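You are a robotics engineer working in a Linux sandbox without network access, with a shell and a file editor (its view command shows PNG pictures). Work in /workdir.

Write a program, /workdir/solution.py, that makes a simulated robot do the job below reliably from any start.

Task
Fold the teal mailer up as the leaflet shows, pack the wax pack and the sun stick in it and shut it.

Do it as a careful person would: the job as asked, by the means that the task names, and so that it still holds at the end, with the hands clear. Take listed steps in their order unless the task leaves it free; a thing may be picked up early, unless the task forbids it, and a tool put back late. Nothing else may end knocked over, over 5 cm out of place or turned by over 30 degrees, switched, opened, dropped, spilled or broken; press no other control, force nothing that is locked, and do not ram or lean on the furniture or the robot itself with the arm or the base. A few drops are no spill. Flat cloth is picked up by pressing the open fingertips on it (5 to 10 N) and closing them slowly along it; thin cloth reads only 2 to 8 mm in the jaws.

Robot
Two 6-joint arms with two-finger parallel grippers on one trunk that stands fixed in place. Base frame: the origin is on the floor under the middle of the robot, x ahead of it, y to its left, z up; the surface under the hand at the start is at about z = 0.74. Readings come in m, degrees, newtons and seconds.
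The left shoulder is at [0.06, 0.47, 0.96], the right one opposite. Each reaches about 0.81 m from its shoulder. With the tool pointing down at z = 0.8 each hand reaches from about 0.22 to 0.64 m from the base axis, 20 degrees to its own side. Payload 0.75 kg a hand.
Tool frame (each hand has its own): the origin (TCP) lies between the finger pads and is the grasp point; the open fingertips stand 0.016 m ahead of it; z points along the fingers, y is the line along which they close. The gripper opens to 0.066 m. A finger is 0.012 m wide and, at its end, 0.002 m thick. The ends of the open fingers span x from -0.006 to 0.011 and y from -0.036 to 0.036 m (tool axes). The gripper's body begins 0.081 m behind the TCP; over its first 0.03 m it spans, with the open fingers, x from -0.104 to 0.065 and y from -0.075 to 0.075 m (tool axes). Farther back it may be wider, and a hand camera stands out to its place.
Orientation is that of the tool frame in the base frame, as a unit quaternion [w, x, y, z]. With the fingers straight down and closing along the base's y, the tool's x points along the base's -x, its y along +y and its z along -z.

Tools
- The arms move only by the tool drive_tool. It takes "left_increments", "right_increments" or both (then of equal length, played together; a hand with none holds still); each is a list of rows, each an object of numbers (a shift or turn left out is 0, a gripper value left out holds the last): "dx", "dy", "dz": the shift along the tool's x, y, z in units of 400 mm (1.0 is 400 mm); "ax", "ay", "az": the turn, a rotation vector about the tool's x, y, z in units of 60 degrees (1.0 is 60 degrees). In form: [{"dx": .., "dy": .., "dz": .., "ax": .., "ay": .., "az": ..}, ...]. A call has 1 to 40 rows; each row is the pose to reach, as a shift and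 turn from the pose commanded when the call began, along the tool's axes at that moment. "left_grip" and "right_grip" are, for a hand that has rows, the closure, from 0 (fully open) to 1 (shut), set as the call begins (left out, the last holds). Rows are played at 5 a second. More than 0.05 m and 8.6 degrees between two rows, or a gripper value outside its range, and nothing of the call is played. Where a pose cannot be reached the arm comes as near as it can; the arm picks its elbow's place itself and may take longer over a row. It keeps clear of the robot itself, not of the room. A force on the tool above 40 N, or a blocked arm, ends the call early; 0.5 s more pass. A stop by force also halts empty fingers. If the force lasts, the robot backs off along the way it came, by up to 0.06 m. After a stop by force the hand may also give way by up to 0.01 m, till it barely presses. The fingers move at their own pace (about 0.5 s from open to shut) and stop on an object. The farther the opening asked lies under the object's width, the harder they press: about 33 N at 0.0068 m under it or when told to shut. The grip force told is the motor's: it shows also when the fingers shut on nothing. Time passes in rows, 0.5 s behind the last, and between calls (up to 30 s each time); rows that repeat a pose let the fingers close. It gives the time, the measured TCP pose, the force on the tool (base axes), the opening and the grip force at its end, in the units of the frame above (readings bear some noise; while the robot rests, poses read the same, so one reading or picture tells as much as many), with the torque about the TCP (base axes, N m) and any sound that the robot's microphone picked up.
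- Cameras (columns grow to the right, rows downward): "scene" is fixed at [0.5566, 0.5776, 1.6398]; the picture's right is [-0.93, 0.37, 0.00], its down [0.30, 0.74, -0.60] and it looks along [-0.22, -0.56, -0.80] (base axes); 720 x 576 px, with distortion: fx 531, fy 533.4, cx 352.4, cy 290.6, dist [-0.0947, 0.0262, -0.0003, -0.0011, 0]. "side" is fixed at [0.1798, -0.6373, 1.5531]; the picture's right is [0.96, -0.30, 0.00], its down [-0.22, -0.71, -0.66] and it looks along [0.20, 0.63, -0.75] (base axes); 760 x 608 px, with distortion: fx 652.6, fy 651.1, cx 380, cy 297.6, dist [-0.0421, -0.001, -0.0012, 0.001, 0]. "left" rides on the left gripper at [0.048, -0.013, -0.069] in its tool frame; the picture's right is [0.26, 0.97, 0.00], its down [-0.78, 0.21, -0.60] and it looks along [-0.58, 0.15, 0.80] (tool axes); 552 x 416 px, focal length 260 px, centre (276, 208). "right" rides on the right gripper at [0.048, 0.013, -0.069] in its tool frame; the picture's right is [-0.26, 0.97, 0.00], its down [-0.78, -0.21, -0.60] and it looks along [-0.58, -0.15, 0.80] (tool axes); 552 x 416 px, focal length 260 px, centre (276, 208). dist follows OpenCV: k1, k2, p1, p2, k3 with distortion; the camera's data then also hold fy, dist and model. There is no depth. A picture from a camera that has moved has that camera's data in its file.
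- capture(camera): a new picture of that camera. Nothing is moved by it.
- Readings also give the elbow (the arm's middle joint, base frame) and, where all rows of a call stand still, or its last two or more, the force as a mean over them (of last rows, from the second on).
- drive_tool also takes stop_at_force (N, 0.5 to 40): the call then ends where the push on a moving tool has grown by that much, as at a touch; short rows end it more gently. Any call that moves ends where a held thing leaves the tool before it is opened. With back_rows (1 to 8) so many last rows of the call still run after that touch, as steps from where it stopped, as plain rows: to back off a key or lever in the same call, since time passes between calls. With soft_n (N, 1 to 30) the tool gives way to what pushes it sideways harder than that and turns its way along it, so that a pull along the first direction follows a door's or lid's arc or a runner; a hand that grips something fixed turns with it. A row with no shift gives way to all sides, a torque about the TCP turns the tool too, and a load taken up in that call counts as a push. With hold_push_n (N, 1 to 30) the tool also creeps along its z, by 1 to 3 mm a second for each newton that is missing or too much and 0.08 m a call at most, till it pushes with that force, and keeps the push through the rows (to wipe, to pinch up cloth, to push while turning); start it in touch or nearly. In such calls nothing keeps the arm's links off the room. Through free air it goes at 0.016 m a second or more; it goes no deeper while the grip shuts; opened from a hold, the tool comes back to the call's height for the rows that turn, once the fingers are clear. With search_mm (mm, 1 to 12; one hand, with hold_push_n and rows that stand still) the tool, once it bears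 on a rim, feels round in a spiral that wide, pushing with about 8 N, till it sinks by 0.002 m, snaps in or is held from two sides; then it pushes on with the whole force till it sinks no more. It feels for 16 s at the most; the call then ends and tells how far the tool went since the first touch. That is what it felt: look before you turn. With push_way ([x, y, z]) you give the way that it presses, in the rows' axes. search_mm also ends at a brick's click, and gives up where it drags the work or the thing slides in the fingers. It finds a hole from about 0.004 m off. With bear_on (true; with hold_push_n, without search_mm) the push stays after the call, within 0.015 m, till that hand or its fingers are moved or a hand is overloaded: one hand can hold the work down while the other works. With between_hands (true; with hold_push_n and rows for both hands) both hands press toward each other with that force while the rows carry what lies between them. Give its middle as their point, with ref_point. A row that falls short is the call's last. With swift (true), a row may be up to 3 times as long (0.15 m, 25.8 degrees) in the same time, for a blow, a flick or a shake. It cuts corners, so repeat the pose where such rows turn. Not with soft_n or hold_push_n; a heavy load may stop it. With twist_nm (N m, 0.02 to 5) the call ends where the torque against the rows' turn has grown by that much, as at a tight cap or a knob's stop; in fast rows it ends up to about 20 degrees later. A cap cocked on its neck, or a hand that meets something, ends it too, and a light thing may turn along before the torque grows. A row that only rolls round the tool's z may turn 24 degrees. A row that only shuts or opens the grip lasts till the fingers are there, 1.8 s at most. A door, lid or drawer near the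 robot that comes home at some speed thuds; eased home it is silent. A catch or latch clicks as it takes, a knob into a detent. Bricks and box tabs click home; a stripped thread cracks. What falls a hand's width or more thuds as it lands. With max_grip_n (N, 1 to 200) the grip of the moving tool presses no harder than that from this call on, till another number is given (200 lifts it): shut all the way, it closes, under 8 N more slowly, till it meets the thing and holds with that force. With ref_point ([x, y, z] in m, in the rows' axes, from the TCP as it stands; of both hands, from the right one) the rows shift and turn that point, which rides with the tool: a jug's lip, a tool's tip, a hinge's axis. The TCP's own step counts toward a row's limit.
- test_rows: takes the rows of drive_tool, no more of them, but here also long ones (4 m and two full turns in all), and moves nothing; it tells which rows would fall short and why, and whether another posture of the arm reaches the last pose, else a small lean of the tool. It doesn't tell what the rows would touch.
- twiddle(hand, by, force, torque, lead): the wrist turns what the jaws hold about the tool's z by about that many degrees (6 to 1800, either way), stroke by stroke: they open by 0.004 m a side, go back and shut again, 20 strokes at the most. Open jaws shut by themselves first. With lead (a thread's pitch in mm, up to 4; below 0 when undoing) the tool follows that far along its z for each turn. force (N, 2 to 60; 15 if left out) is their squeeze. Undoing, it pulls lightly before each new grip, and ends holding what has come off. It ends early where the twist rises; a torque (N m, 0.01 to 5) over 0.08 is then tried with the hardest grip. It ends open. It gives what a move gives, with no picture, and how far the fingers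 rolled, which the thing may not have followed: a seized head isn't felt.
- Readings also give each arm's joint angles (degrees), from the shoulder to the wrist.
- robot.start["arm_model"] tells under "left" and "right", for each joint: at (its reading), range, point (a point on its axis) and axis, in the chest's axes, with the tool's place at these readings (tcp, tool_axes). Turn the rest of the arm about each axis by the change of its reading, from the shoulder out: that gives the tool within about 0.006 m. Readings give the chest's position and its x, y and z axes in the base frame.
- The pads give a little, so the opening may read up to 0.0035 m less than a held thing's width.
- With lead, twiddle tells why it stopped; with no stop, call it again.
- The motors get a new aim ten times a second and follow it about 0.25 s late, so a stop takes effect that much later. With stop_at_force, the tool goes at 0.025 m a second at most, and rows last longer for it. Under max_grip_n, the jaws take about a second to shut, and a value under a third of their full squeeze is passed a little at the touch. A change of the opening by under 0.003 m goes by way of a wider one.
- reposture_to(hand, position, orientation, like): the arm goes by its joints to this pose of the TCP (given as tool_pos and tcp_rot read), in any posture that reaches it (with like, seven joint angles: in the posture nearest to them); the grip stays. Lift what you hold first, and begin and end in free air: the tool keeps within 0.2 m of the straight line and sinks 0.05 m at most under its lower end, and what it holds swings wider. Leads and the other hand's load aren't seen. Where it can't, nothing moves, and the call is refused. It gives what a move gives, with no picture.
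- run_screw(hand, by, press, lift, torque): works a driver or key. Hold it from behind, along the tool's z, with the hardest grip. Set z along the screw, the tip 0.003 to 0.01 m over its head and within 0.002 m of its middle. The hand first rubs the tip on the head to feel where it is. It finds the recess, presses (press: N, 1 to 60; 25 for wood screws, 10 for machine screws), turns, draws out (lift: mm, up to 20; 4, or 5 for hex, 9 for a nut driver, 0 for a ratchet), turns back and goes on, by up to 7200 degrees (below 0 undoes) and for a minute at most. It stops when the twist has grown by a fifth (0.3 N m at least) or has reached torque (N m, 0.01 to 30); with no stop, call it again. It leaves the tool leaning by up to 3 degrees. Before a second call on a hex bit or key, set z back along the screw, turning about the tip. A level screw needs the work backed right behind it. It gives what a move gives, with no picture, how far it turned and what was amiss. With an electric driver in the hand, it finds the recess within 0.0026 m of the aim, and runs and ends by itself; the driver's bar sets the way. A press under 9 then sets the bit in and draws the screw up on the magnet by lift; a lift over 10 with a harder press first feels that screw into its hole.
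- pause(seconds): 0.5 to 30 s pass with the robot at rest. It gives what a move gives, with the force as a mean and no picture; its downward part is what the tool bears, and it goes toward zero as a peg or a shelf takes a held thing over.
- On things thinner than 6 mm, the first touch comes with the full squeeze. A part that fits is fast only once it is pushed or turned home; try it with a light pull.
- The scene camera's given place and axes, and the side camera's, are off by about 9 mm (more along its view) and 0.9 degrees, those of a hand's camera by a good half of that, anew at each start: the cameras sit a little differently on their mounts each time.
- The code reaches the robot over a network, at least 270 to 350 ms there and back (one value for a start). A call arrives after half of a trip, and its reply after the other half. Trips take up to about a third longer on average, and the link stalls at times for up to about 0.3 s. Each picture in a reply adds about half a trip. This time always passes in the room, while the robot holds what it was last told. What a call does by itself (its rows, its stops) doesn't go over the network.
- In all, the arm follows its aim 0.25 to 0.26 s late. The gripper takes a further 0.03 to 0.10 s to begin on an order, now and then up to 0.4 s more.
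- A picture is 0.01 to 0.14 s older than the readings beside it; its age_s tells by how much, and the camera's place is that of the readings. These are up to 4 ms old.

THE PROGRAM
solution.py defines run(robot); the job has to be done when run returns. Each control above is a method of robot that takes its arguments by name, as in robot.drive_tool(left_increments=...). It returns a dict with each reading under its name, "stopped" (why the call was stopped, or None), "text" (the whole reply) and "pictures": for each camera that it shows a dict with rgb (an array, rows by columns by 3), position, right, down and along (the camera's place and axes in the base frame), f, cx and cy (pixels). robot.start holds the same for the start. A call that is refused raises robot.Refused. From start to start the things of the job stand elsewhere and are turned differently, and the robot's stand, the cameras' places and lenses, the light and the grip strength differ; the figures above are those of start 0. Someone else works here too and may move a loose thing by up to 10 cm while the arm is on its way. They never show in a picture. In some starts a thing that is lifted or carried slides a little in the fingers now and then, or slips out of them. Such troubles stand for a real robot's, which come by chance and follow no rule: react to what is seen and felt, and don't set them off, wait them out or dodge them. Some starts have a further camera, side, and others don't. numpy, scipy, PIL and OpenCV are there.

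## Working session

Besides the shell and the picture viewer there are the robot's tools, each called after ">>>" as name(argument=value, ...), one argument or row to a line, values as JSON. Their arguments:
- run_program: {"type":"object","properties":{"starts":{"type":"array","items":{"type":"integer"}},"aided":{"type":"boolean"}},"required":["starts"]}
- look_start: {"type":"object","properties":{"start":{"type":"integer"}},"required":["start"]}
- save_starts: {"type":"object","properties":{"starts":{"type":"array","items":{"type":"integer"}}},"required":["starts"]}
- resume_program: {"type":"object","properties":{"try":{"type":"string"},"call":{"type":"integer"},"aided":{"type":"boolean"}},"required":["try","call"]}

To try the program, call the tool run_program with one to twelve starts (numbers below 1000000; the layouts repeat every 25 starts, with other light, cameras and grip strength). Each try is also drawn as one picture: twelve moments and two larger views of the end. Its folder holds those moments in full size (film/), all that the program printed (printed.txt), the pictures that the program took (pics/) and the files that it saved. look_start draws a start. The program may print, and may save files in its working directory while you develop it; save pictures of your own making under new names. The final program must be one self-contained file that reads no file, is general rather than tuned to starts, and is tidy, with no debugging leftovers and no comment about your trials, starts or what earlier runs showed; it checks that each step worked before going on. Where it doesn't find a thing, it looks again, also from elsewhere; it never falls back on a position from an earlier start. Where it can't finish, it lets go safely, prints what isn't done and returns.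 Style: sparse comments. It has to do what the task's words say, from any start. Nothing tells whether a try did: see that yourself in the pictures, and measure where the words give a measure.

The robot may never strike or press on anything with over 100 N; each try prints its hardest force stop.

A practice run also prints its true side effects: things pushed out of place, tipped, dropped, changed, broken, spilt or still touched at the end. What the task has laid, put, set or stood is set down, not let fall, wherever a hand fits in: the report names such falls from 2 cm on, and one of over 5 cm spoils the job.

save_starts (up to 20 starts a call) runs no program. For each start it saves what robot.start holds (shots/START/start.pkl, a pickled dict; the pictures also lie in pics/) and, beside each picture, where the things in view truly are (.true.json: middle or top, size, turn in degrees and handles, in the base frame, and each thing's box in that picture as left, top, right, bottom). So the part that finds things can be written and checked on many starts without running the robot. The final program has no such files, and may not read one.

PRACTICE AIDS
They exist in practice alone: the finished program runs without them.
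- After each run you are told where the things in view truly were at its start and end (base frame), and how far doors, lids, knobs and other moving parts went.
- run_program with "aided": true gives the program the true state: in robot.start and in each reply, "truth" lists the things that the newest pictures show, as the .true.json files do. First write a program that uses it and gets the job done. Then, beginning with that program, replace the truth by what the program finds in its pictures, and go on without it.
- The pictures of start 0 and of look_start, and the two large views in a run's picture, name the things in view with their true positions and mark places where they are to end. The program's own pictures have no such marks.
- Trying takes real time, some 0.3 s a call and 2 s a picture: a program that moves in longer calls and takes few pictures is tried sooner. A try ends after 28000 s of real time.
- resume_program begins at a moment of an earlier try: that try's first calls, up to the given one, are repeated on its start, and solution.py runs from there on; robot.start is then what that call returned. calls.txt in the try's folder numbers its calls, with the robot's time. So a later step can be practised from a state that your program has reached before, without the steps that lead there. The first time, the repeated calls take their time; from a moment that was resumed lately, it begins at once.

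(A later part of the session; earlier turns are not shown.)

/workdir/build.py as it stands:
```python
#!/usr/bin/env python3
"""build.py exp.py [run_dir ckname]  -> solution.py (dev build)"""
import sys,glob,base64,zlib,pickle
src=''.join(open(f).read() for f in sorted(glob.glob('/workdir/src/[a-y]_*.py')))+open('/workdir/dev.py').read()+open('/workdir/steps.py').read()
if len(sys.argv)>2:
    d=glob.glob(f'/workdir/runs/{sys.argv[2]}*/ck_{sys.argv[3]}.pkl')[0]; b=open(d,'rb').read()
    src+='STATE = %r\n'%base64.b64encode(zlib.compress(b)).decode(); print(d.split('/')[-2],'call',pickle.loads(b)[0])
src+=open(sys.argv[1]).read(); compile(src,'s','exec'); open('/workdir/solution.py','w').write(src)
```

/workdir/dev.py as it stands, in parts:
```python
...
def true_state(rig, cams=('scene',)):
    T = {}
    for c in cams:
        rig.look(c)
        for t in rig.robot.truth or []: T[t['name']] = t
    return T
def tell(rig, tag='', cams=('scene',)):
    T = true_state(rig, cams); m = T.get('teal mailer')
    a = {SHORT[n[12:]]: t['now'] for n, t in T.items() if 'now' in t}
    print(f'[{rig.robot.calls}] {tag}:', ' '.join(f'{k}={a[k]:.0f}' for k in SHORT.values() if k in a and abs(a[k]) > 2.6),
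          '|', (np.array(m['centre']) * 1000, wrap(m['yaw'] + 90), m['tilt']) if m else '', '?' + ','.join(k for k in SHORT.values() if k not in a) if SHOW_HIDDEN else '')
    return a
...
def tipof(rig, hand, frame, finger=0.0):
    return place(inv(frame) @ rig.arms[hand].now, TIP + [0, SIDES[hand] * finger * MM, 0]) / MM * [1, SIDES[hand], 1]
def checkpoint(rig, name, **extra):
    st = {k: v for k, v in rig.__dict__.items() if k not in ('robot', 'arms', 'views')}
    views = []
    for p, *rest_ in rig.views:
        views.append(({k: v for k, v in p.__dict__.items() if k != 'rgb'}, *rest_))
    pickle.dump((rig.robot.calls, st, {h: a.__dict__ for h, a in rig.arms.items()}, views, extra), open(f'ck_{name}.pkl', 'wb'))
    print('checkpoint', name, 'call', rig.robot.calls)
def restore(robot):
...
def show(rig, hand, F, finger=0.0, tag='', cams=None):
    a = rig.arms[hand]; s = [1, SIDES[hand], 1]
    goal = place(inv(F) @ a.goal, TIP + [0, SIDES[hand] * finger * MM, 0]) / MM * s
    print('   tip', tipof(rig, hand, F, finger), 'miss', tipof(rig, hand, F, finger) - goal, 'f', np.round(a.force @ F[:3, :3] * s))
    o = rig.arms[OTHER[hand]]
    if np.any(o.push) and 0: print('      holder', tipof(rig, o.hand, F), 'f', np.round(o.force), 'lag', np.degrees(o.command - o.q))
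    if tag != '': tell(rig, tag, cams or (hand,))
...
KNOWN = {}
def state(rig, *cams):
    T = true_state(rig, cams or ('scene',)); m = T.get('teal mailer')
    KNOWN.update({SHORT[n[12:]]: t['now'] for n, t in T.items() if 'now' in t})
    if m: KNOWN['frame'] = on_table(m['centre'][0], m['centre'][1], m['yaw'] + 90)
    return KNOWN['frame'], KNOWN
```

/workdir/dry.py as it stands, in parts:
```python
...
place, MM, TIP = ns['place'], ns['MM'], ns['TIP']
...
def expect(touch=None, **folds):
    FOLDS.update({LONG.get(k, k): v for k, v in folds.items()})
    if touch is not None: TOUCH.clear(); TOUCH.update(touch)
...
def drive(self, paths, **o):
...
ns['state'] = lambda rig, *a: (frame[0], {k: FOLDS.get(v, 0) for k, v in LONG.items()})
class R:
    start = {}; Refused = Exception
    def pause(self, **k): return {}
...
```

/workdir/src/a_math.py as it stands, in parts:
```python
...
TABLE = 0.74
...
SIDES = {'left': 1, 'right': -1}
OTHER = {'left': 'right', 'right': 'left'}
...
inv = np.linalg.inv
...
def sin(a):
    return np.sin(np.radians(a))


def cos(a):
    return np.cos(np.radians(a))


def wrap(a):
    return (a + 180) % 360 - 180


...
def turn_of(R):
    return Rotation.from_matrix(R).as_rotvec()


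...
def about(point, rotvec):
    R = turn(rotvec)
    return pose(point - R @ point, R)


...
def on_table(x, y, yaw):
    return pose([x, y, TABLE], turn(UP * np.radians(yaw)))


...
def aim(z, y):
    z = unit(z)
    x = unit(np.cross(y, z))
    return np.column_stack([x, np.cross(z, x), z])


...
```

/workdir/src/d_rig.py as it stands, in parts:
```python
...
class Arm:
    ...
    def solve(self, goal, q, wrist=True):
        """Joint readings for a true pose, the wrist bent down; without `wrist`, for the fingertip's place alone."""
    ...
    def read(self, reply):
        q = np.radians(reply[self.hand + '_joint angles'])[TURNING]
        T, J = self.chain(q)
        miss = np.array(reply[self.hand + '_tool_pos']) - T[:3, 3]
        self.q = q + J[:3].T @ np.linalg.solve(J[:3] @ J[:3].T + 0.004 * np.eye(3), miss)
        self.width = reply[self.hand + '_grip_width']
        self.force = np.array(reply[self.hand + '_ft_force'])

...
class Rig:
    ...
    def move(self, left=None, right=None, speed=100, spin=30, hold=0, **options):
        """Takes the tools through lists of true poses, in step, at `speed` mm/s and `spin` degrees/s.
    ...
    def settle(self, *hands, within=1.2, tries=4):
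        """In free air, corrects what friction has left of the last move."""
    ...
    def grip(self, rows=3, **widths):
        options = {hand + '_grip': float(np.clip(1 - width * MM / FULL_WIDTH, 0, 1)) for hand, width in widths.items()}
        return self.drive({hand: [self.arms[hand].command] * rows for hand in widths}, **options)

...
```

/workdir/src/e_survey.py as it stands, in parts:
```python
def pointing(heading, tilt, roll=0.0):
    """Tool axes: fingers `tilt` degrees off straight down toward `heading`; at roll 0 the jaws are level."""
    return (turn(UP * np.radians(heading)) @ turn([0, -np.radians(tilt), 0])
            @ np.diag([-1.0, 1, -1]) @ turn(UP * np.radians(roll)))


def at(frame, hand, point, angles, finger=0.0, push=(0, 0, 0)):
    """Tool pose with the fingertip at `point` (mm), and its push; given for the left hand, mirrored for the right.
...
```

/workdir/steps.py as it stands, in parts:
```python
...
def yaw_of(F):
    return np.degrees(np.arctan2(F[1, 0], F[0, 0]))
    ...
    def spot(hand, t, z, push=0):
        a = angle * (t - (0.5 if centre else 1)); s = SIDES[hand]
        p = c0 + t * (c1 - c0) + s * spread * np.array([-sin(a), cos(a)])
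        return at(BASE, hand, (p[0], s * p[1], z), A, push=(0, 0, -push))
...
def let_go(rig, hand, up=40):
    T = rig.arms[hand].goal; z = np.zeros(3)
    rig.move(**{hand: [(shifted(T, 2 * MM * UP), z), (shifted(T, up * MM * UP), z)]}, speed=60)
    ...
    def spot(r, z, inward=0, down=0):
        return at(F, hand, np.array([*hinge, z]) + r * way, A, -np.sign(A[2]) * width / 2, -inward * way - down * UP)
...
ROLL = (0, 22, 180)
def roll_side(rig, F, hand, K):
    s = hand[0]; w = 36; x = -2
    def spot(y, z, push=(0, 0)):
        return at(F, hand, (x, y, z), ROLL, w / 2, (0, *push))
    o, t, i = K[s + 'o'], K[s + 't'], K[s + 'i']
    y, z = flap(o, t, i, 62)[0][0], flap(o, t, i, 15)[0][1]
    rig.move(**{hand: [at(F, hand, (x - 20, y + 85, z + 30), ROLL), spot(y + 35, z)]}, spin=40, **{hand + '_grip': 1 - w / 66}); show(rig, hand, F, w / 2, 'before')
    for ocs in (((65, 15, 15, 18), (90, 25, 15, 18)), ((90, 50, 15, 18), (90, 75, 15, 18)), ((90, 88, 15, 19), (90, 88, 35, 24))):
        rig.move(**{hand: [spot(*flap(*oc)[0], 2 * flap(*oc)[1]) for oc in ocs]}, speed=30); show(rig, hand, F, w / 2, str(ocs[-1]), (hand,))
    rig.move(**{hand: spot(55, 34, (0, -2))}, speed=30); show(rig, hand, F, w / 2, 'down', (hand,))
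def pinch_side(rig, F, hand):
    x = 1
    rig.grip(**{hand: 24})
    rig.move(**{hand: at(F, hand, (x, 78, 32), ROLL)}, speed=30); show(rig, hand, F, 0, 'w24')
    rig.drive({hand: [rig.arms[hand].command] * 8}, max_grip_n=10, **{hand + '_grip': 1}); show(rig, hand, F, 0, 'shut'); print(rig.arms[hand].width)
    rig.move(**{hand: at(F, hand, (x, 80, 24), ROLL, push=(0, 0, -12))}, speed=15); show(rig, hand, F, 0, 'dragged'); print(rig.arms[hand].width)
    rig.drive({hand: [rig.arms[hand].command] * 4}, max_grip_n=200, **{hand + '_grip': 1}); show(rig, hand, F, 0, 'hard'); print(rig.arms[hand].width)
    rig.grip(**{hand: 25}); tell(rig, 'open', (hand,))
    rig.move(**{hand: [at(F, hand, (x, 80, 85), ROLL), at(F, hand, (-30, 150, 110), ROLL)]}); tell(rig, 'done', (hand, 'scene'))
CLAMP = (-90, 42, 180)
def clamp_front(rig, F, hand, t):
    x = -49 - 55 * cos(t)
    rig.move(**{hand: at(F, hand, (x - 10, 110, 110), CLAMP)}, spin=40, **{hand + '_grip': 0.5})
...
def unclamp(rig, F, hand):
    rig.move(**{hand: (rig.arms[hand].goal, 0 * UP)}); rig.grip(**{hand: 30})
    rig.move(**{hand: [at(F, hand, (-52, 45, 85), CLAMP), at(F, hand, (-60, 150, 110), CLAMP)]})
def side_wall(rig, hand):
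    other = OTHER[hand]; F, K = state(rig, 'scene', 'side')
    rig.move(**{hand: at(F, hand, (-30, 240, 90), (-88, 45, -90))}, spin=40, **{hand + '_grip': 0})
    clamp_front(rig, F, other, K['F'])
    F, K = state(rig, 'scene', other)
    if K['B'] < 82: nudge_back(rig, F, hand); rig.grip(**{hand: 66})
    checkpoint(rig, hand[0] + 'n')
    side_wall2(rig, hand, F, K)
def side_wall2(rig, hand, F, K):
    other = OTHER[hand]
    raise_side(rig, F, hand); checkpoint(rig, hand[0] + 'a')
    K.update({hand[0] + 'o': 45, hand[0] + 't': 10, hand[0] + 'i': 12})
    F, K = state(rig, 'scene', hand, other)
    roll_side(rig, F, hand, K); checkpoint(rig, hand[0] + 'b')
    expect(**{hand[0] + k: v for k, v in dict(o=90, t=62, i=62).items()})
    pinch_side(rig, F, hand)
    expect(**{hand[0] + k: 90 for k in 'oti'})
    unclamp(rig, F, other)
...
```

```bash
cd /workdir; python3 - <<'E'
s=open('steps.py').read()
old=s[s.index("    rig.move(**{hand: spot(55, 34, (0, -2))}"):s.index("CLAMP = ")]
new="""    rig.move(**{hand: spot(55, 34, (0, -2))}, speed=30); show(rig, hand, F, w / 2, 'down', (hand,))
def pinch_side(rig, F, hand):
    A = (0, 19, 180); x = 5
    def rocked(phi, push=0):
        T, p = at(F, hand, (x, 80, 13), A, push=(0, 0, -push))
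        return about(place(T, TIP), F[:3, 0] * np.radians(-SIDES[hand] * phi)) @ T, p
    rig.move(**{hand: at(F, hand, (x, 54, 12), A, 16)}, speed=25, **{hand + '_grip': 1 - 32 / 66}); show(rig, hand, F, 16, 'deep', (hand,))
    rig.move(**{hand: rocked(0)}, speed=15, hold=3, max_grip_n=200, **{hand + '_grip': 1}); show(rig, hand, F, 0, 'shut'); print(rig.arms[hand].width)
    for phi in (-8, -14):
        rig.move(**{hand: rocked(phi, 10)}, hold=2); show(rig, hand, F, 0, 'rock in'); print(rig.arms[hand].width)
    rig.move(**{hand: rocked(0)}, **{hand + '_grip': 1 - 25 / 66}); tell(rig, 'open', (hand,))
    rig.move(**{hand: [at(F, hand, (x, 80, 85), ROLL), at(F, hand, (-30, 190, 120), ROLL)]}); tell(rig, 'done', (hand, 'scene'))
"""
s=s.replace(old,new)
s+='''
ITEMS = {'sun stick': (74, 34, 18), 'wax pack': (70, 48, 20)}
PACK = (0, 18, 180)
def find_item(rig, name):
    t = true_state(rig, ('scene',))[name]
    return on_table(*t['centre'][:2], t['yaw'])
def pack(rig, F, hand, name, y, shove=0):
    arm = rig.arms[hand]; width = ITEMS[name][1]; lying = find_item(rig, name)
    over = at(F, hand, (-20, 200, 115), PACK)
    wrist = arm.solve(over[0], arm.aimed)[5]
    ways = []
    for half in (0, 180):
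        T = lying @ on_table(0, 0, half); T[2, 3] = TABLE
        try: ways.append((abs(arm.solve(at(T, hand, (0, 0, 8), PACK)[0], arm.aimed)[5] - wrist), half, T))
        except Trouble: pass
    T = min(ways)[2]
    rig.move(**{hand: at(T, hand, (-3, 0, 110), PACK)}, spin=45, **{hand + '_grip': 0})
    rig.move(**{hand: [at(T, hand, (-3, 0, 30), PACK), at(T, hand, (-3, 0, 9), PACK)]}, speed=70); rig.settle(hand)
    rig.drive({hand: [arm.command] * 7}, max_grip_n=20, **{hand + '_grip': 1}); print('grip', arm.width)
    rig.move(**{hand: [at(T, hand, (-3, 0, 115), PACK), over, at(F, hand, (4, y, 100), PACK)]}, spin=45); print('grip', arm.width)
    rig.move(**{hand: at(F, hand, (4, y, 20), PACK)}, speed=60); rig.settle(hand)
    rig.move(**{hand: at(F, hand, (4, y, 11), PACK)}, speed=30); show(rig, hand, F, 0, 'set', (hand,))
    rig.grip(**{hand: width + 6})
    if shove:
        f = width / 2 + 3; edge = y - width / 2
        rig.move(**{hand: [at(F, hand, (4, y, 34), PACK)] + [at(F, hand, (7, *p), PACK, f) for p in ((edge - 14, 34), (edge - 14, 10), (edge - 5 + shove, 10), (edge - 14, 10), (edge - 14, 100))]}, speed=50)
    else: rig.move(**{hand: at(F, hand, (4, y, 100), PACK)})
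    rig.move(**{hand: over})
    t = true_state(rig, ('scene', hand)).get(name)
    if t: print(name, place(inv(F), t['centre']) / MM, wrap(t['yaw'] - yaw_of(F)), t['tilt'])
WING = (-90, 60, 0)
def lid_x(K):
    return 49 + 63 * cos(K['B'])
def grip_lid(rig, F, hand, K):
    x = lid_x(K); expect({hand: ['lid', 'wing', 'tuck']})
    rig.move(**{hand: [at(F, hand, (-20, 230, 170), (-80, 45, 0)), at(F, hand, (x, 170, 190), WING)]}, spin=45, **{hand + '_grip': 0.1})
    rig.move(**{hand: at(F, hand, (x, 58, 148), WING)}, speed=80)
    rig.drive({hand: [rig.arms[hand].command] * 7}, max_grip_n=12, **{hand + '_grip': 1}); show(rig, hand, F, 0, 'lid held'); print(rig.arms[hand].width)
def release_lid(rig, F, hand, K):
    x = lid_x(K); T = rig.arms[hand].goal
    rig.move(**{hand: at(F, hand, (x - 6, *tipof(rig, hand, F)[1:]), WING)}, **{hand + '_grip': 0.1}, hold=2)
    rig.move(**{hand: [at(F, hand, (x - 10, 95, 135), WING), at(F, hand, (x - 10, 170, 170), WING)]})
def fold_wing(rig, F, hand, K):
    x = lid_x(K); w = 46; z = 107
    def arc(a, s=28):
        return at(F, hand, (x - s * sin(a) + 3.6 * cos(a) - 1.2, 72 + s * cos(a) + 3.8 * sin(a), z), WING, -w / 2)
    expect({hand: ['lid', 'wing']})
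    rig.move(**{hand: at(F, hand, (x + 26, 170, 150), WING, -w / 2)}, spin=45, **{hand + '_grip': 1 - w / 66})
    rig.move(**{hand: at(F, hand, (x + 24, 100, z), WING, -w / 2)}); show(rig, hand, F, -w / 2, 'behind')
    for angles in ((0, 25, 50), (75, 100), (125, 150, 163)):
        rig.move(**{hand: [arc(a) for a in angles]}, speed=35); show(rig, hand, F, -w / 2, angles[-1])
    rig.move(**{hand: at(F, hand, (x - 1.5, 44, z), WING)}, speed=20, hold=6, max_grip_n=12, **{hand + '_grip': 1}); show(rig, hand, F, 0, 'pinched'); print(rig.arms[hand].width)
def lid_frame(K, a):
    """Ridge of the tuck with the lid `a` degrees open."""
    return np.array([lid_x(K) - 94.5 * cos(a), 64 + 94.5 * sin(a)])
def on_tuck(F, hand, K, a, fold, s, tilt, off=4, y=0):
    u = np.array([-cos(a - fold), sin(a - fold)]); n = np.array([u[1], -u[0]])
    p = lid_frame(K, a) + s * u + off * n
    return at(F, hand, (p[0], y, p[1]), (0, tilt, 180), push=(-1.5 * n[0], 0, -1.5 * n[1]))
def hold_wall(rig, F, hand):
    A = (-90, 48, 90); expect({hand: ['top', 'outer']})
    rig.move(**{hand: at(F, hand, (-30, 190, 130), A)}, spin=45, **{hand + '_grip': 1})
    rig.move(**{hand: at(F, hand, (-15, 81, 76), A)}); rig.settle(hand)
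    rig.move(**{hand: [at(F, hand, (-15, 81, 67), A), at(F, hand, (-15, 81, 67), A, push=(0, 0, -12))]}, speed=30); show(rig, hand, F, 0, 'holding')
def shut_lid(rig, F, hand, K):
    x = lid_x(K); other = OTHER[hand]
    rig.move(**{hand: [at(F, hand, (x, 170, 230), (-20, 10, 150)), at(F, hand, (x + 25, 100, 215), (0, 0, 180)), at(F, hand, (x + 25, 15, 193), (0, 0, 180))]}, spin=45, **{hand + '_grip': 1})
    expect({hand: ['tuck', 'lid'], other: ['lid', 'wing']})
    for folds in ((0, 25, 50), (70, 90)):
        rig.move(**{hand: [on_tuck(F, hand, K, 90, f, 34, 0, 5, 15) for f in folds]}, speed=35); show(rig, hand, F, 0, folds[-1], (hand, 'scene'))
    expect(Tk=90)
    checkpoint(rig, 't')
    shut2(rig, F, hand, K)
def shut2(rig, F, hand, K):
    other = OTHER[hand]
    release_lid(rig, F, other, K); expect(**{other[0] + 'w': 95}); tell(rig, 'released', (hand, other, 'scene'))
    hold_wall(rig, F, other); expect({hand: ['tuck', 'lid', 'wing'], other: ['top', 'outer']})
    for part in (((80, 94, 3), (68, 102, 8)), ((55, 112, 15), (42, 120, 24)), ((34, 116, 28), (27, 108, 32))):
        rig.move(**{hand: [on_tuck(F, hand, K, a, f, 34, tilt, 5, 15) for a, f, tilt in part]}, speed=30); show(rig, hand, F, 0, str(part[-1]), (hand, other, 'scene'))
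    checkpoint(rig, 'u')
    A = (0, 25, 180)
    rig.move(**{hand: [at(F, hand, (-55, 15, 85), (0, 32, 180)), at(F, hand, (-45, 15, 135), A), at(F, hand, (-15, 10, 130), A)]}); tell(rig, 'free', (hand, other, 'scene'))
    rig.move(**{hand: [at(F, hand, (-22, 10, 95), A), at(F, hand, (-28, 10, 67), A), at(F, hand, (-28, 10, 65), A, push=(0, 0, -8))]}, speed=30, hold=10); show(rig, hand, F, 0, 'pressed', (hand, other, 'scene'))
    let_go(rig, hand, 80); let_go(rig, other, 60); tell(rig, 'end', (hand, other, 'scene'))
def close_up(rig):
    F, K = state(rig, 'scene', 'left', 'right')
    grip_lid(rig, F, 'right', K)
    fold_wing(rig, F, 'left', K); expect(lw=178); checkpoint(rig, 'v')
    release_lid(rig, F, 'right', K); fold_wing(rig, F, 'right', K); expect(rw=178)
    release_lid(rig, F, 'left', K); expect(lw=95); tell(rig, 'wing free', ('left', 'scene')); checkpoint(rig, 'w')
    shut_lid(rig, F, 'left', K)
'''
s=s.replace("    K.update({hand[0] + 'o': 45, hand[0] + 't': 10, hand[0] + 'i': 12})","    K.update({hand[0] + 'o': 43, hand[0] + 't': 9, hand[0] + 'i': 9})")
open('steps.py','w').write(s)
d=open('dry.py').read()
d=d.replace("class R:","ns['true_state'] = lambda *a: {'wax pack': dict(centre=[0.418, 0.376, 0.75], yaw=-17, tilt=0), 'sun stick': dict(centre=[0.482, -0.311, 0.749], yaw=-20, tilt=0)}\nclass R:")
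open('dry.py','w').write(d)
E
cat > x17.py <<'E'
def run(robot):
    rig, _ = restore(robot)
    KNOWN.update(F=88, B=84)
    F, K = state(rig, 'scene')
    unclamp(rig, F, 'left')
    side_wall(rig, 'left'); checkpoint(rig, 's2')
    F, K = state(rig, 'scene'); expect({})
    rig.move(left=at(F, 'left', (-30, 260, 130), PACK), spin=45)
    pack(rig, F, 'right', 'sun stick', 25, 9)
    pack(rig, F, 'left', 'wax pack', 14); checkpoint(rig, 'p')
    close_up(rig)
E
./build.py x17.py 038 rc; ./dry.py 0.394 0.002 -3 B=84 Lid=6 F=88 lfe=87 lbe=90 rfe=90 rbe=90 ro=90 rt=90 ri=90 | grep -v 'tip \[' | cut -c1-250
```

```text
038_start6 call 336
  !unclamp:882 l:finger-front 1.0 0
  !clamp_front:877 r:finger-right top 3.0 9
  !clamp_front:878 r:finger-right inner 3.4 0; r:finger-right top 3.0 2; r:finger-right outer 6.9 0
0.0
  !clamp_front:880 r:finger-right top 3.4 1; r:finger-right inner 2.7 1; r:finger-right outer 0.5 1
  !roll_side:860 l:finger-front 2.8 3
  !pinch_side:866 l:finger-front 4.8 2; l:finger-left front ear 6.5 4
  !pinch_side:867 l:finger-left front ear 0.7 1; l:finger-left back ear 1.0 2
0.0
  !pinch_side:869 l:finger-left front ear 1.2 3; l:finger-left back ear 1.8 2; l:finger-front 1.5 3; hands 20.5 (('rail'), ('finger'))
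0.0
  !pinch_side:869 l:finger-left front ear 0.6 3; l:finger-left back ear 1.4 2; l:finger-front 1.1 3; l:rail-front 0.2 3; hands 11.5 (('rail'), ('finger'))
0.0
  !pinch_side:870 l:finger-front 1.7 0; hands 24.7 (('rail'), ('finger'))
  !unclamp:882 r:finger-front 0.8 1; r:finger-right inner 6.8 0
grip 0.0
grip 0.0
  !pack:928 r:finger-front 3.9 6
  !pack:929 r:finger-front 1.1 1
  !pack:930 r:finger-right inner 0.8 0; r:finger-front 1.3 0; r:finger-right front ear 2.0 2; r:finger-right top 1.9 2
  !pack:933 r:finger-right inner 0.7 9; r:finger-right top 1.0 9; r:finger-front 2.0 7; r:finger-right front ear 1.2 9; r:finger-right outer 1.6 9
sun stick [ 104.3 -308.     9. ] -17.0 0
grip 0.0
grip 0.0
  !pack:928 l:finger-front 4.2 6
  !pack:929 l:finger-front 1.4 1
  !pack:930 l:finger-left inner 1.8 0; l:finger-front 1.4 0; l:finger-left top 1.9 0
wax pack [  4.4 374.7  10. ] -14.0 0
0.0
  !fold_wing:959 l:finger-tuck 5.9 2
0.0
  !fold_wing:959 r:finger-tuck 6.6 2
0.0Traceback (most recent call last):
  File "/workdir/./dry.py", line 81, in <module>
    ns['run'](R())
    ~~~~~~~~~^^^^^
  File "<string>", line 1010, in run
  File "<string>", line 998, in close_up
  File "<string>", line 974, in shut_lid
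  File "<string>", line 473, in move
  File "<string>", line 380, in solve
Trouble: the left hand cannot reach [0.5 0.  1. ]
```

```bash
cd /workdir; python3 - <<'E'
s=open('steps.py').read()
s=s.replace("for phi in (-8, -14):","for phi in (-10,):").replace("T, p = at(F, hand, (x, 80, 13), A, push=(0, 0, -push))","T, p = at(F, hand, (x, 80, 14), A, push=(0, 0, -push))")
s=s.replace("A = (0, 19, 180); x = 5","A = (0, 17, 180); x = 6")
s=s.replace("PACK = (0, 18, 180)","PACK = (0, 14, 180)").replace("(-3, 0,","(2, 0,").replace("(4, y,","(7, y,").replace("width + 6}","width + 5}").replace("f = width / 2 + 3","f = width / 2 + 2.5")
old=s[s.index("def on_tuck"):s.index("def hold_wall")]
s=s.replace(old,'''def leaning(forward, inward):
    """Angles of a tool that points down, leans by so much and closes along x."""
    R = aim([np.tan(np.radians(forward)), -np.tan(np.radians(inward)), -1], [1, 0, 0])
    heading, tilt = np.degrees(np.arctan2(R[1, 2], R[0, 2])), np.degrees(np.arccos(-R[2, 2]))
    return heading, tilt, np.degrees(turn_of(pointing(heading, tilt).T @ R)[2])
def on_tuck(F, hand, K, a, fold, s=34, off=4.5, y=25):
    u = np.array([-cos(a - fold), sin(a - fold)]); n = np.array([u[1], -u[0]])
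    p = lid_frame(K, a) + s * u + off * n
    A = leaning(np.interp(a, (30, 90), (22, 0)), np.interp(a - fold, (-80, 0, 60), (15, 28, 38)))
    return at(F, hand, (p[0], y, p[1]), A, push=(-1.5 * n[0], 0, -1.5 * n[1]))
''')
s=s.replace("[at(F, hand, (x, 170, 230), (-20, 10, 150)), at(F, hand, (x + 25, 100, 215), (0, 0, 180)), at(F, hand, (x + 25, 15, 193), (0, 0, 180))]","[at(F, hand, (x + 28, 140, 200), leaning(0, 45)), at(F, hand, (x + 28, 25, 193), leaning(0, 38))]")
s=s.replace("on_tuck(F, hand, K, 90, f, 34, 0, 5, 15)","on_tuck(F, hand, K, 90, f)").replace("on_tuck(F, hand, K, a, f, 34, tilt, 5, 15) for a, f, tilt in part","on_tuck(F, hand, K, a, f) for a, f in part")
s=s.replace("(((80, 94, 3), (68, 102, 8)), ((55, 112, 15), (42, 120, 24)), ((34, 116, 28), (27, 108, 32)))","(((80, 94), (68, 102)), ((55, 112), (42, 117)), ((34, 112), (27, 105)))")
s=s.replace("""    A = (0, 25, 180)
    rig.move(**{hand: [at(F, hand, (-55, 15, 85), (0, 32, 180)), at(F, hand, (-45, 15, 135), A), at(F, hand, (-15, 10, 130), A)]})""","""    A = leaning(15, 18)
    rig.move(**{hand: [at(F, hand, (-55, 25, 85), A), at(F, hand, (-45, 25, 135), A), at(F, hand, (-15, 15, 130), A)]})""")
open('steps.py','w').write(s)
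E
sed -i "s/'sun stick', 25, 9/'sun stick', 22, 12/" x17.py
./build.py x17.py 038 rc; ./dry.py 0.394 0.002 -3 B=84 Lid=6 F=88 lfe=87 lbe=90 rfe=90 rbe=90 ro=90 rt=90 ri=90 | grep '!' | cut -c1-250 | tail -n +6
```

```text
038_start6 call 336
  !pinch_side:866 l:finger-front 5.8 0; l:finger-left front ear 6.5 4
  !pinch_side:867 l:finger-left front ear 0.3 2; l:finger-left back ear 1.5 1
  !pinch_side:869 l:finger-left front ear 1.1 3; l:finger-left back ear 1.5 3; hands 18.1 (('rail'), ('finger')); l:finger-front 4.9 3
  !pinch_side:870 l:finger-front 6.8 0
  !unclamp:882 r:finger-front 0.8 1; r:finger-right inner 6.8 0
  !pack:930 r:finger-right inner 2.2 0; r:finger-right top 2.4 2
  !pack:933 r:finger-front 6.4 7; r:cam-lid 4.2 8; r:finger-right inner 1.2 10; r:finger-right top 0.9 10; r:finger-right front ear 0.8 10; r:finger-right outer 2.3 10
  !pack:935 r:cam-tuck 6.4 0
  !pack:930 l:finger-left inner 3.0 0; l:finger-left top 2.9 2
  !pack:934 l:cam-lid 6.9 0
  !pack:935 l:cam-tuck 6.9 0
  !fold_wing:959 l:finger-tuck 5.9 2
  !fold_wing:959 r:finger-tuck 6.6 2
  !shut_lid:980 l:finger-tuck 6.8 9
  !hold_wall:977 r:finger-right front ear 6.0 4
  !shut2:992 l:finger-front 3.8 4
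  !shut2:996 l:finger-front 1.8 11
```

```bash
cd /workdir; sed -i "s/at(F, hand, (7, \*p), PACK, f)/at(F, hand, (5, *p), PACK, -f)/" steps.py; sed -i "s/'sun stick', 22, 12/'sun stick', 20, 14/; s/'wax pack', 14/'wax pack', 13/" x17.py; ./build.py x17.py 038 rc; ./dry.py 0.394 0.002 -3 B=84 Lid=6 F=88 lfe=87 lbe=90 rfe=90 rbe=90 ro=90 rt=90 ri=90 | grep '!pack' | cut -c1-250
```

```text
038_start6 call 336
  !pack:930 r:finger-right inner 4.2 2; r:finger-right top 4.3 2
  !pack:933 r:cam-lid 5.7 12; r:finger-left inner 0.9 11; r:finger-left top 1.0 11; r:finger-front 4.3 11; r:finger-left front ear 1.3 17; r:finger-left outer 1.9 17
  !pack:930 l:finger-left inner 4.0 2; l:finger-left top 3.9 2
  !pack:934 l:cam-lid 6.8 0
  !pack:935 l:cam-tuck 6.8 0
```

>>> resume_program(
  try="runs/038_start6",
  call=336,
  aided=true,
)

```text
start 6: the program ran to its end; ended at 860 s after 187 calls; force stops 0; side effects: guest mailer right dust is still touched; guest mailer flap is still touched; picture: runs/039_start6/film.png
truly, at the start (base frame, m): teal mailer middle [0.37, 0.003, 0.741], turned -113.0 degrees; wax pack middle [0.418, 0.376, 0.75], turned -17.0 degrees; teal mailer inside top [0.373, 0.001, 0.743], turned -113.0 degrees; sun stick middle [0.482, -0.311, 0.749], turned -20.0 degrees; teal mailer right outer wall middle [0.325, -0.103, 0.741], turned to -0.0 degrees (shut 90.0, open 0.0); teal mailer right wall top middle [0.312, -0.135, 0.741], turned to -0.0 degrees (shut 90.0, open 0.0); teal mailer right back ear middle [0.403, -0.121, 0.741], turned to 0.0 degrees (shut 90.0, open 0.0); teal mailer right inner wall middle [0.298, -0.167, 0.741], turned to -0.0 degrees (shut 90.0, open 0.0); teal mailer right front ear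 middle [0.258, -0.06, 0.741], turned to -0.0 degrees (shut 90.0, open 0.0); teal mailer back wall middle [0.444, -0.029, 0.741], turned to -0.0 degrees (shut 90.0, open 0.0); teal mailer right lid wing middle [0.479, -0.147, 0.741], turned to 0.0 degrees (shut 90.0, open 0.0); teal mailer front wall middle [0.296, 0.034, 0.741], turned to 0.0 degrees (shut 90.0, open 0.0); teal mailer left front ear middle [0.336, 0.127, 0.741], turned to -0.0 degrees (shut 90.0, open 0.0); teal mailer lid middle [0.517, -0.059, 0.741], turned to -0.0 degrees (shut 90.0, open 0.0); teal mailer left outer wall middle [0.414, 0.109, 0.741], turned to -0.0 degrees (shut 90.0, open 0.0); teal mailer left wall top middle [0.428, 0.141, 0.741], turned to -0.0 degrees (shut 90.0, open 0.0)
truly, at the end (base frame, m): teal mailer middle [0.34, -0.018, 0.742], turned -65.0 degrees; wax pack middle [0.342, 0.002, 0.753], turned -157.0 degrees; teal mailer inside top [0.344, -0.017, 0.743], turned -65.0 degrees; sun stick middle [0.367, -0.057, 0.752], turned 36.0 degrees; teal mailer tuck flap middle [0.339, -0.019, 0.908], turned to -35.3 degrees (shut 90.0, open 0.0); teal mailer right lid wing middle [0.415, -0.079, 0.853], turned to -50.7 degrees (shut 90.0, open 0.0); teal mailer lid middle [0.365, -0.007, 0.842], turned to 42.4 degrees (shut 90.0, open 0.0); teal mailer right wall top middle [0.374, -0.091, 0.804], turned to 92.8 degrees (shut 90.0, open 0.0); teal mailer left lid wing middle [0.321, 0.077, 0.839], turned to 12.4 degrees (shut 90.0, open 0.0); teal mailer right outer wall middle [0.376, -0.094, 0.773], turned to 89.5 degrees (shut 90.0, open 0.0); teal mailer right inner wall middle [0.373, -0.087, 0.774], turned to 86.5 degrees (shut 90.0, open 0.0); teal mailer right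 back ear middle [0.402, -0.078, 0.774], turned to 89.5 degrees (shut 90.0, open 0.0); teal mailer left wall top middle [0.306, 0.054, 0.805], turned to 81.0 degrees (shut 90.0, open 0.0); teal mailer back wall middle [0.387, 0.004, 0.773], turned to 84.1 degrees (shut 90.0, open 0.0); teal mailer left back ear middle [0.334, 0.067, 0.774], turned to 89.4 degrees (shut 90.0, open 0.0); teal mailer left inner wall middle [0.307, 0.051, 0.775], turned to 98.2 degrees (shut 90.0, open 0.0)
truly, parts that move: teal mailer right outer wall turns from 90 (shut) to 0 (open) degrees: -0 at the start, -0 to 90.4 on the way, 89.5 at the end; teal mailer right wall top turns from 90 (shut) to 0 (open) degrees: -0 at the start, -0 to 94.8 on the way, 92.8 at the end; teal mailer right back ear turns from 90 (shut) to 0 (open) degrees: 0 at the start, 0 to 90.8 on the way, 89.5 at the end; teal mailer right inner wall turns from 90 (shut) to 0 (open) degrees: -0 at the start, -0 to 109.9 on the way, 86.5 at the end; teal mailer right front ear turns from 90 (shut) to 0 (open) degrees: -0 at the start, -0 to 90 on the way, 89.7 at the end; teal mailer back wall turns from 90 (shut) to 0 (open) degrees: -0 at the start, -0 to 85.8 on the way, 84.1 at the end; teal mailer right lid wing turns from 90 (shut) to 0 (open) degrees: 0 at the start, -89.7 to 3 on the way, -50.7 at the end; teal mailer front wall turns from 90 (shut) to 0 (open) degrees: 0 at the start, 0 to 89.2 on the way, 88.5 at the end
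rbe=89 rt=79 ri=100 rw=3 | (array([371., -20., 741.]), -11.0, 0) 
   tip [ 26.2  70.7 105.5] miss [-0.6 -0.2 -1.5] f [-6.  5.  3.]
[470] 100: B=85 Lid=8 lbe=89 lo=90 lt=81 li=98 lw=18 rbe=89 rt=79 ri=100 | (array([365., -17., 741.]), -14.0, 0) 
   tip [ 41.2  45.3 105.3] miss [-2.2 -1.1 -1.7] f [-8.  5.  3.]
[472] 163: B=85 Lid=7 lfe=89 lbe=89 lo=90 lt=81 li=98 lw=18 rbe=89 rt=79 | (array([365., -16., 741.]), -14.0, 0) 
   tip [ 54.3  43.9 105. ] miss [-0.4 -0.1 -2. ] f [ 4. -2. -4.]
[474] pinched: B=85 Lid=7 lfe=89 lbe=89 lo=90 lt=81 li=98 lw=18 rbe=89 rt=79 | (array([365., -16., 741.]), -14.0, 0) 
0.0002
[478] wing free: B=86 Lid=7 lbe=89 lt=81 li=98 lw=18 rfe=89 rbe=89 ro=90 rt=79 ri=100 | (array([350., -20., 741.]), -5.0, 0) 
checkpoint w call 478
   tip [ 30.   24.8 173.7] miss [ -3.1  -0.2 -10.1] f [11. -7. -1.]
[482] 50: B=86 Lid=7 lbe=89 lo=90 lt=81 li=98 lw=18 rfe=89 rbe=89 ro=90 rt=79 ri=100 | (array([350., -20., 741.]), -5.0, 0) 
   tip [ 22.   27.2 157.6] miss [-0.2  2.2 -5.4] f [-9.  8. -1.]
[485] 90: B=86 Lid=8 lbe=89 lo=90 lt=81 li=98 lw=18 rfe=89 rt=79 ri=100 | (array([350., -20., 741.]), -5.0, 0) 
checkpoint t call 485
[490] released: F=89 B=86 Lid=7 lfe=89 lbe=89 lo=90 lt=81 li=98 lw=18 rt=79 | (array([345., -20., 741.]), -9.0, 0) 
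   tip [-15.2  83.1  62.6] miss [-0.2  2.1 -4.4] f [-0. -1. 12.]
[498] holding: F=88 B=85 Lid=6 lt=81 lw=18 rfe=89 rbe=89 ro=90 rt=94 ri=86 | (array([348., -19., 742.]), 1.0, 0) 
   tip [ -2.1  30.7 133.7] miss [ 7.8  5.7 -2.6] f [10. -6. -0.]
[502] (68, 102): F=88 B=86 Lid=14 Tk=6 lt=81 lw=18 rfe=89 rbe=90 ro=90 rt=95 ri=84 rw=-14 | (array([342., -22., 741.]), 5.0, 0) 
   tip [-11.   29.5 119.5] miss [16.1  4.5 23.9] f [-6. 14. 24.]
[506] (42, 117): B=84 Lid=30 lbe=89 lt=81 lw=18 rfe=90 rbe=91 ro=90 rt=94 ri=85 rw=-33 | (array([340., -29., 743.]), 8.0, 2) 
   tip [-34.8  20.2  93.5] miss [ 4.6 -4.8 18.9] f [-6.  7. 23.]
[510] (27, 105): Lid=62 Tk=-26 lbe=89 lo=90 lt=81 li=98 lw=11 rbe=90 ro=90 rt=94 ri=85 rw=-62 | (array([345., -33., 745.]), 7.0, 5) 
checkpoint u call 510
[514] free: F=88 B=84 Lid=31 Tk=-8 lbe=89 lt=81 lw=13 rbe=90 ro=90 rt=93 ri=86 rw=-36 | (array([344., -32., 741.]), 9.0, 0) 
   tip [-16.1  10.5  79.3] miss [11.9  0.5 14.3] f [ 5. -1. 21.]
[518] pressed: B=84 Lid=68 Tk=-85 lbe=89 lt=81 li=98 lw=5 rbe=89 ro=89 rt=94 ri=85 rw=-90 | (array([346., -34., 741.]), 9.0, 0) 
[523] end: B=84 Lid=42 Tk=-35 lbe=89 lt=81 li=98 lw=12 rbe=90 ro=90 rt=93 ri=86 rw=-51 | (array([340., -18., 742.]), 25.0, 0)
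```

```bash
cd /workdir; head -75 runs/039_start6/printed.txt | sed 's/lfe=[0-9]* //; s/lbe=[0-9]* //; s/rfe=[0-9]* //; s/rbe=[0-9]* //; s/(array//' | cut -c1-170 | tail -n +9
```

```text
[360] cranked: F=89 B=83 lo=17 lt=9 li=8 lw=11 ro=90 rt=79 ri=100 | ([395.,  -2., 742.]), -4.0, 0) 
   tip [-28.2 195.8   1.8] miss [-0.2 -2.2 -0.7] f [-5.  3.  4.]
[362] under: F=89 B=83 Lid=6 lo=5 ro=90 rt=79 ri=100 | ([395.,  -2., 742.]), -4.0, 0) 
   tip [-28.7 178.   55.5] miss [-0.7 -2.9 -0.6] f [-0.  1. -7.]
[365] (20, 12, 12, 44): F=89 B=83 lo=26 lt=7 li=6 lw=11 ro=90 rt=79 ri=100 | ([395.,  -2., 742.]), -4.0, 0) 
   tip [-28.8  68.7 105.3] miss [-0.8  3.  -3.9] f [-7.  6.  1.]
[368] (85, 18, 18, 44): F=89 Lid=6 lt=12 li=10 lw=11 ro=90 rt=79 ri=100 | ([395.,  -3., 741.]), -4.0, 0) 
[371] released: F=89 B=83 Lid=6 lw=11 ro=90 rt=79 ri=100 | ([395.,  -3., 742.]), -4.0, 0) 
checkpoint la call 371
   tip [ -3.  213.6  58.9] miss [-1.   0.1 -0.1] f [-4.  4.  3.]
[377] before: F=89 B=83 Lid=6 lo=46 ro=90 rt=79 ri=100 | ([395.,  -3., 742.]), -4.0, 0) 
   tip [-2.7 75.5 80.5] miss [-0.7  5.7 -4.8] f [-7. 12.  3.]
[379] (90, 25, 15, 18): F=89 B=83 lo=91 lt=25 li=15 lw=11 ro=90 rt=79 ri=100 | ([396.,  -4., 741.]), -5.0, 0) 
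   tip [ 1.  62.2 66.4] miss [ 3.   3.6 -1.2] f [-4.  8.  4.]
[381] (90, 75, 15, 18): F=89 Lid=6 lo=90 lt=82 li=16 lw=11 ro=90 rt=79 ri=100 | ([396.,  -4., 741.]), -5.0, 0) 
   tip [ 2.7 57.7 55.5] miss [4.7 2.2 2.7] f [-4.  7.  7.]
[383] (90, 88, 35, 24): F=89 B=84 lo=90 lt=92 li=31 lw=11 ro=90 rt=79 ri=100 | ([396.,  -4., 741.]), -5.0, 0) 
   tip [-1.6 52.4 34.4] miss [ 0.4 -2.6  0.4] f [ 1. -0.  4.]
[385] down: F=89 B=84 lo=90 lt=93 li=52 lw=11 ro=90 rt=79 ri=100 | ([396.,  -4., 741.]), -5.0, 0) 
checkpoint lb call 385
   tip [ 4.7 52.3 12.6] miss [-1.3 -1.7  0.6] f [-7.  8.  4.]
[387] deep: F=89 B=84 lo=90 lt=94 li=64 lw=11 ro=90 rt=79 ri=100 | ([396.,  -4., 741.]), -5.0, 0) 
   tip [ 7.6 78.  12.6] miss [ 1.6 -2.  -1.4] f [  7. -10.  -4.]
[389] shut: F=89 B=84 lo=90 lt=70 li=111 lw=11 ro=90 rt=79 ri=100 | ([399.,  -6., 741.]), -5.0, 0) 
0.0085
   SOUND heard: click ['heard']
   tip [ 5.8 81.  11.9] miss [-0.2  1.  -2.1] f [-7. 10. 12.]
[391] rock in: F=89 B=84 lo=90 lt=81 li=99 lw=11 ro=90 rt=79 ri=100 | ([398.,  -5., 741.]), -4.0, 0) 
0.0119
[393] open: F=89 B=84 lo=90 lt=81 li=98 lw=11 ro=90 rt=79 ri=100 | ([398.,  -5., 741.]), -4.0, 0) 
[396] done: F=89 B=84 Lid=6 lt=81 li=98 ro=90 rt=79 ri=100 | ([398.,  -5., 741.]), -4.0, 0) 
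checkpoint s2 call 399
grip 0.0332
grip 0.0332
   tip [ 7.3 21.9 13.6] miss [0.3 1.9 2.6] f [-6.  8. 11.]
[416] set: F=89 B=84 Lid=6 lo=90 li=98 ro=90 rt=79 ri=100 | ([396.,  -2., 741.]), -4.0, 0) 
sun stick [  6.4 -34.6  12. ] 4.0 0
grip 0.0473
grip 0.0473
   tip [ 7.2 13.6 12.4] miss [0.2 0.6 1.4] f [-4.  5.  9.]
[438] set: F=89 B=84 Lid=6 lo=90 lt=81 li=98 ro=90 ri=100 | ([396.,  -3., 741.]), -4.0, 0) 
wax pack [ 8.1 13.6 13. ] 179.0 0
checkpoint p call 443
   tip [ 55.9  55.1 146.9] miss [-0.4 -2.9 -1.1] f [-3.  3.  1.]
[450] lid held: B=84 Lid=5 lo=90 lt=81 li=98 lw=11 rt=79 ri=100 | ([397.,  -3., 742.]), -4.0, 0) 
0.0021
   tip [ 78.   98.  104.1] miss [-2.3 -2.  -2.9] f [-9.  3.  4.]
[453] behind: B=84 Lid=5 lo=90 lt=81 li=98 lw=11 rt=79 ri=100 | ([397.,  -3., 741.]), -4.0, 0) 
   tip [ 40.7  98.1 103.3] miss [ 4.8  5.2 -3.7] f [10. -1. -4.]
[455] 50: B=84 Lid=5 lo=90 lt=81 li=98 lw=30 rt=79 ri=100 | ([394.,  -4., 741.]), -2.0, 0) 
   tip [ 38.   82.6 103.1] miss [11.1 11.8 -3.9] f [-5.  7.  1.]
[457] 100: B=84 Lid=3 lo=90 lt=81 li=98 lw=29 rt=79 ri=100 | ([388., -10., 742.]), 2.0, 0) 
   tip [ 56.2  64.6 103. ] miss [12.7 18.3 -4. ] f [-10.  13.   5.]
[459] 163: B=84 Lid=8 lo=90 lt=81 li=98 lw=34 rt=79 ri=100 | ([391., -19., 747.]), 1.0, 6) 
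   tip [ 69.2  63.  102.4] miss [14.5 19.  -4.6] f [ 5.  6. -0.]
[461] pinched: B=83 Lid=11 lo=90 lt=81 li=98 lw=37 rt=79 ri=100 | ([399., -16., 748.]), -4.0, 7) 
0.0001
checkpoint v call 461
   tip [ 80.   98.4 106.1] miss [-0.3 -1.6 -0.9] f [-6.  5.  4.]
[466] behind: B=84 Lid=8 lo=90 lt=81 li=98 lw=18 rt=79 ri=100 | ([390., -29., 741.]), 2.0, 0) 
   tip [ 34.9  92.5 104.9] miss [-1.  -0.4 -2.1] f [ 6. -3. -4.]
[468] 50: B=84 Lid=8 lo=90 lt=81 li=98 lw=18 rt=79 ri=100 rw=3 | ([371., -20., 741.]), -11.0, 0) 
   tip [ 26.2  70.7 105.5] miss [-0.6 -0.2 -1.5] f [-6.  5.  3.]
[470] 100: B=85 Lid=8 lo=90 lt=81 li=98 lw=18 rt=79 ri=100 | ([365., -17., 741.]), -14.0, 0) 
   tip [ 41.2  45.3 105.3] miss [-2.2 -1.1 -1.7] f [-8.  5.  3.]
[472] 163: B=85 Lid=7 lo=90 lt=81 li=98 lw=18 rt=79 | ([365., -16., 741.]), -14.0, 0) 
   tip [ 54.3  43.9 105. ] miss [-0.4 -0.1 -2. ] f [ 4. -2. -4.]
```

```bash
cd /workdir; ls runs/039_start6/pics/*.png | tail -48 | head -24 | xargs -n1 basename | tr '\n' ' '; ./mm.py 039 12 4 400 '' 31
```

```text
472_scene.png 473_right.png 474_scene.png 491_left.png 495_scene.png 496_left.png 497_scene.png 498_left.png 499_right.png 503_right.png 506_left.png 508_left.png 510_left.png 512_left.png 514_left.png 520_right.png 522_right.png 524_right.png 526_right.png 528_right.png 531_left.png 532_scene.png 535_left.png 536_scene.png 
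```

View /workdir/tmp/m.png

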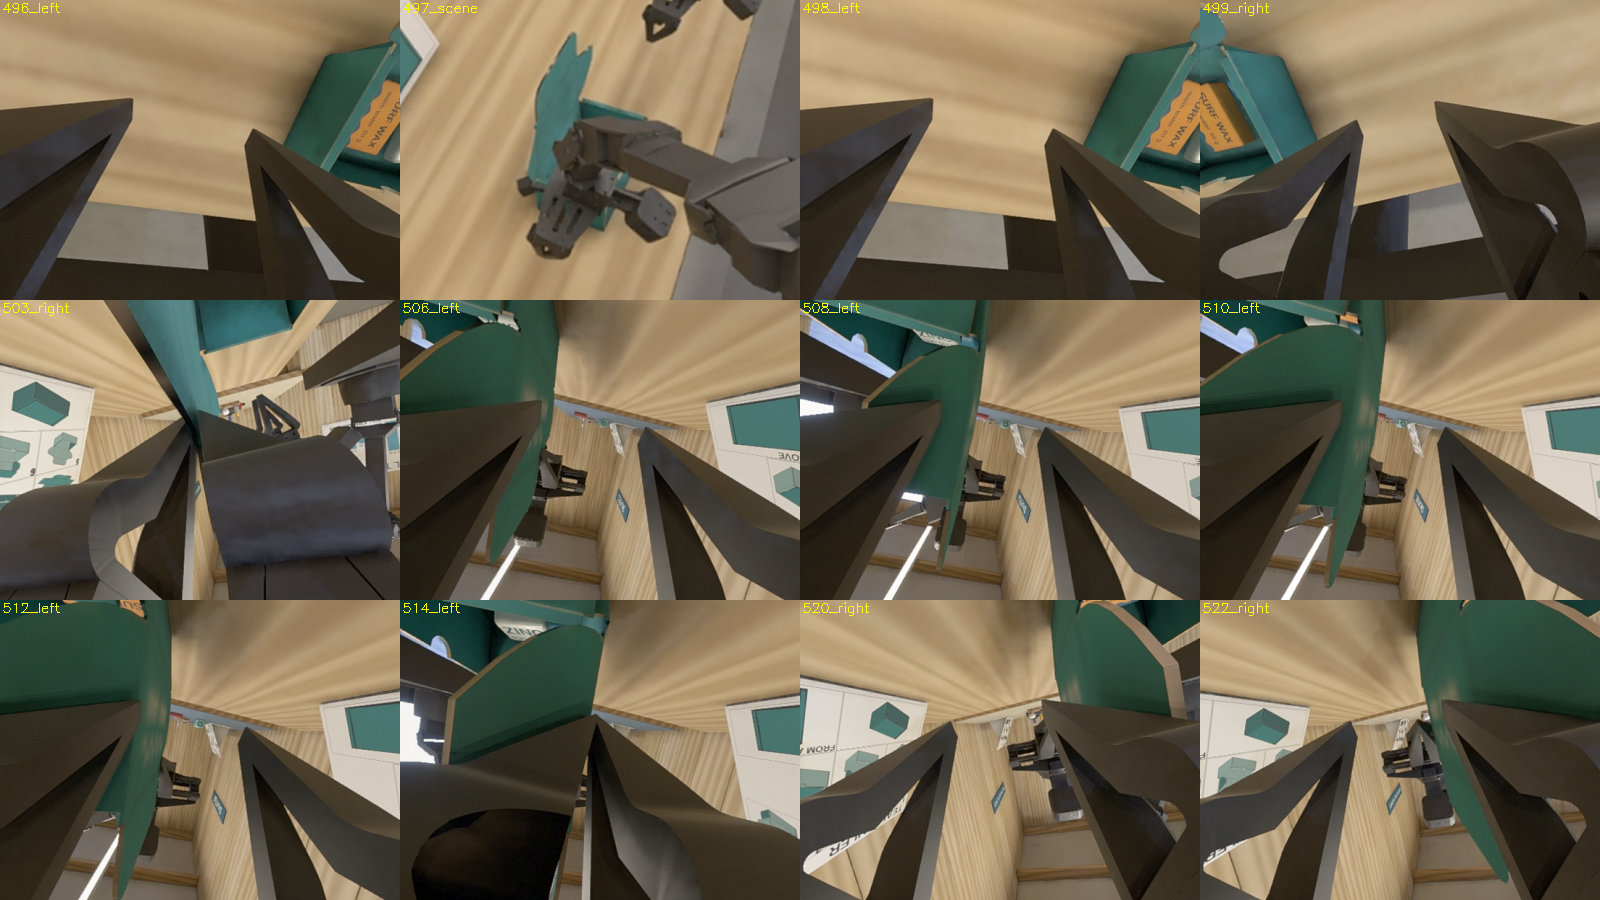

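```bash
cd /workdir; ./mm.py 039 4 2 760 '' 33
```

```text
(no output)
```

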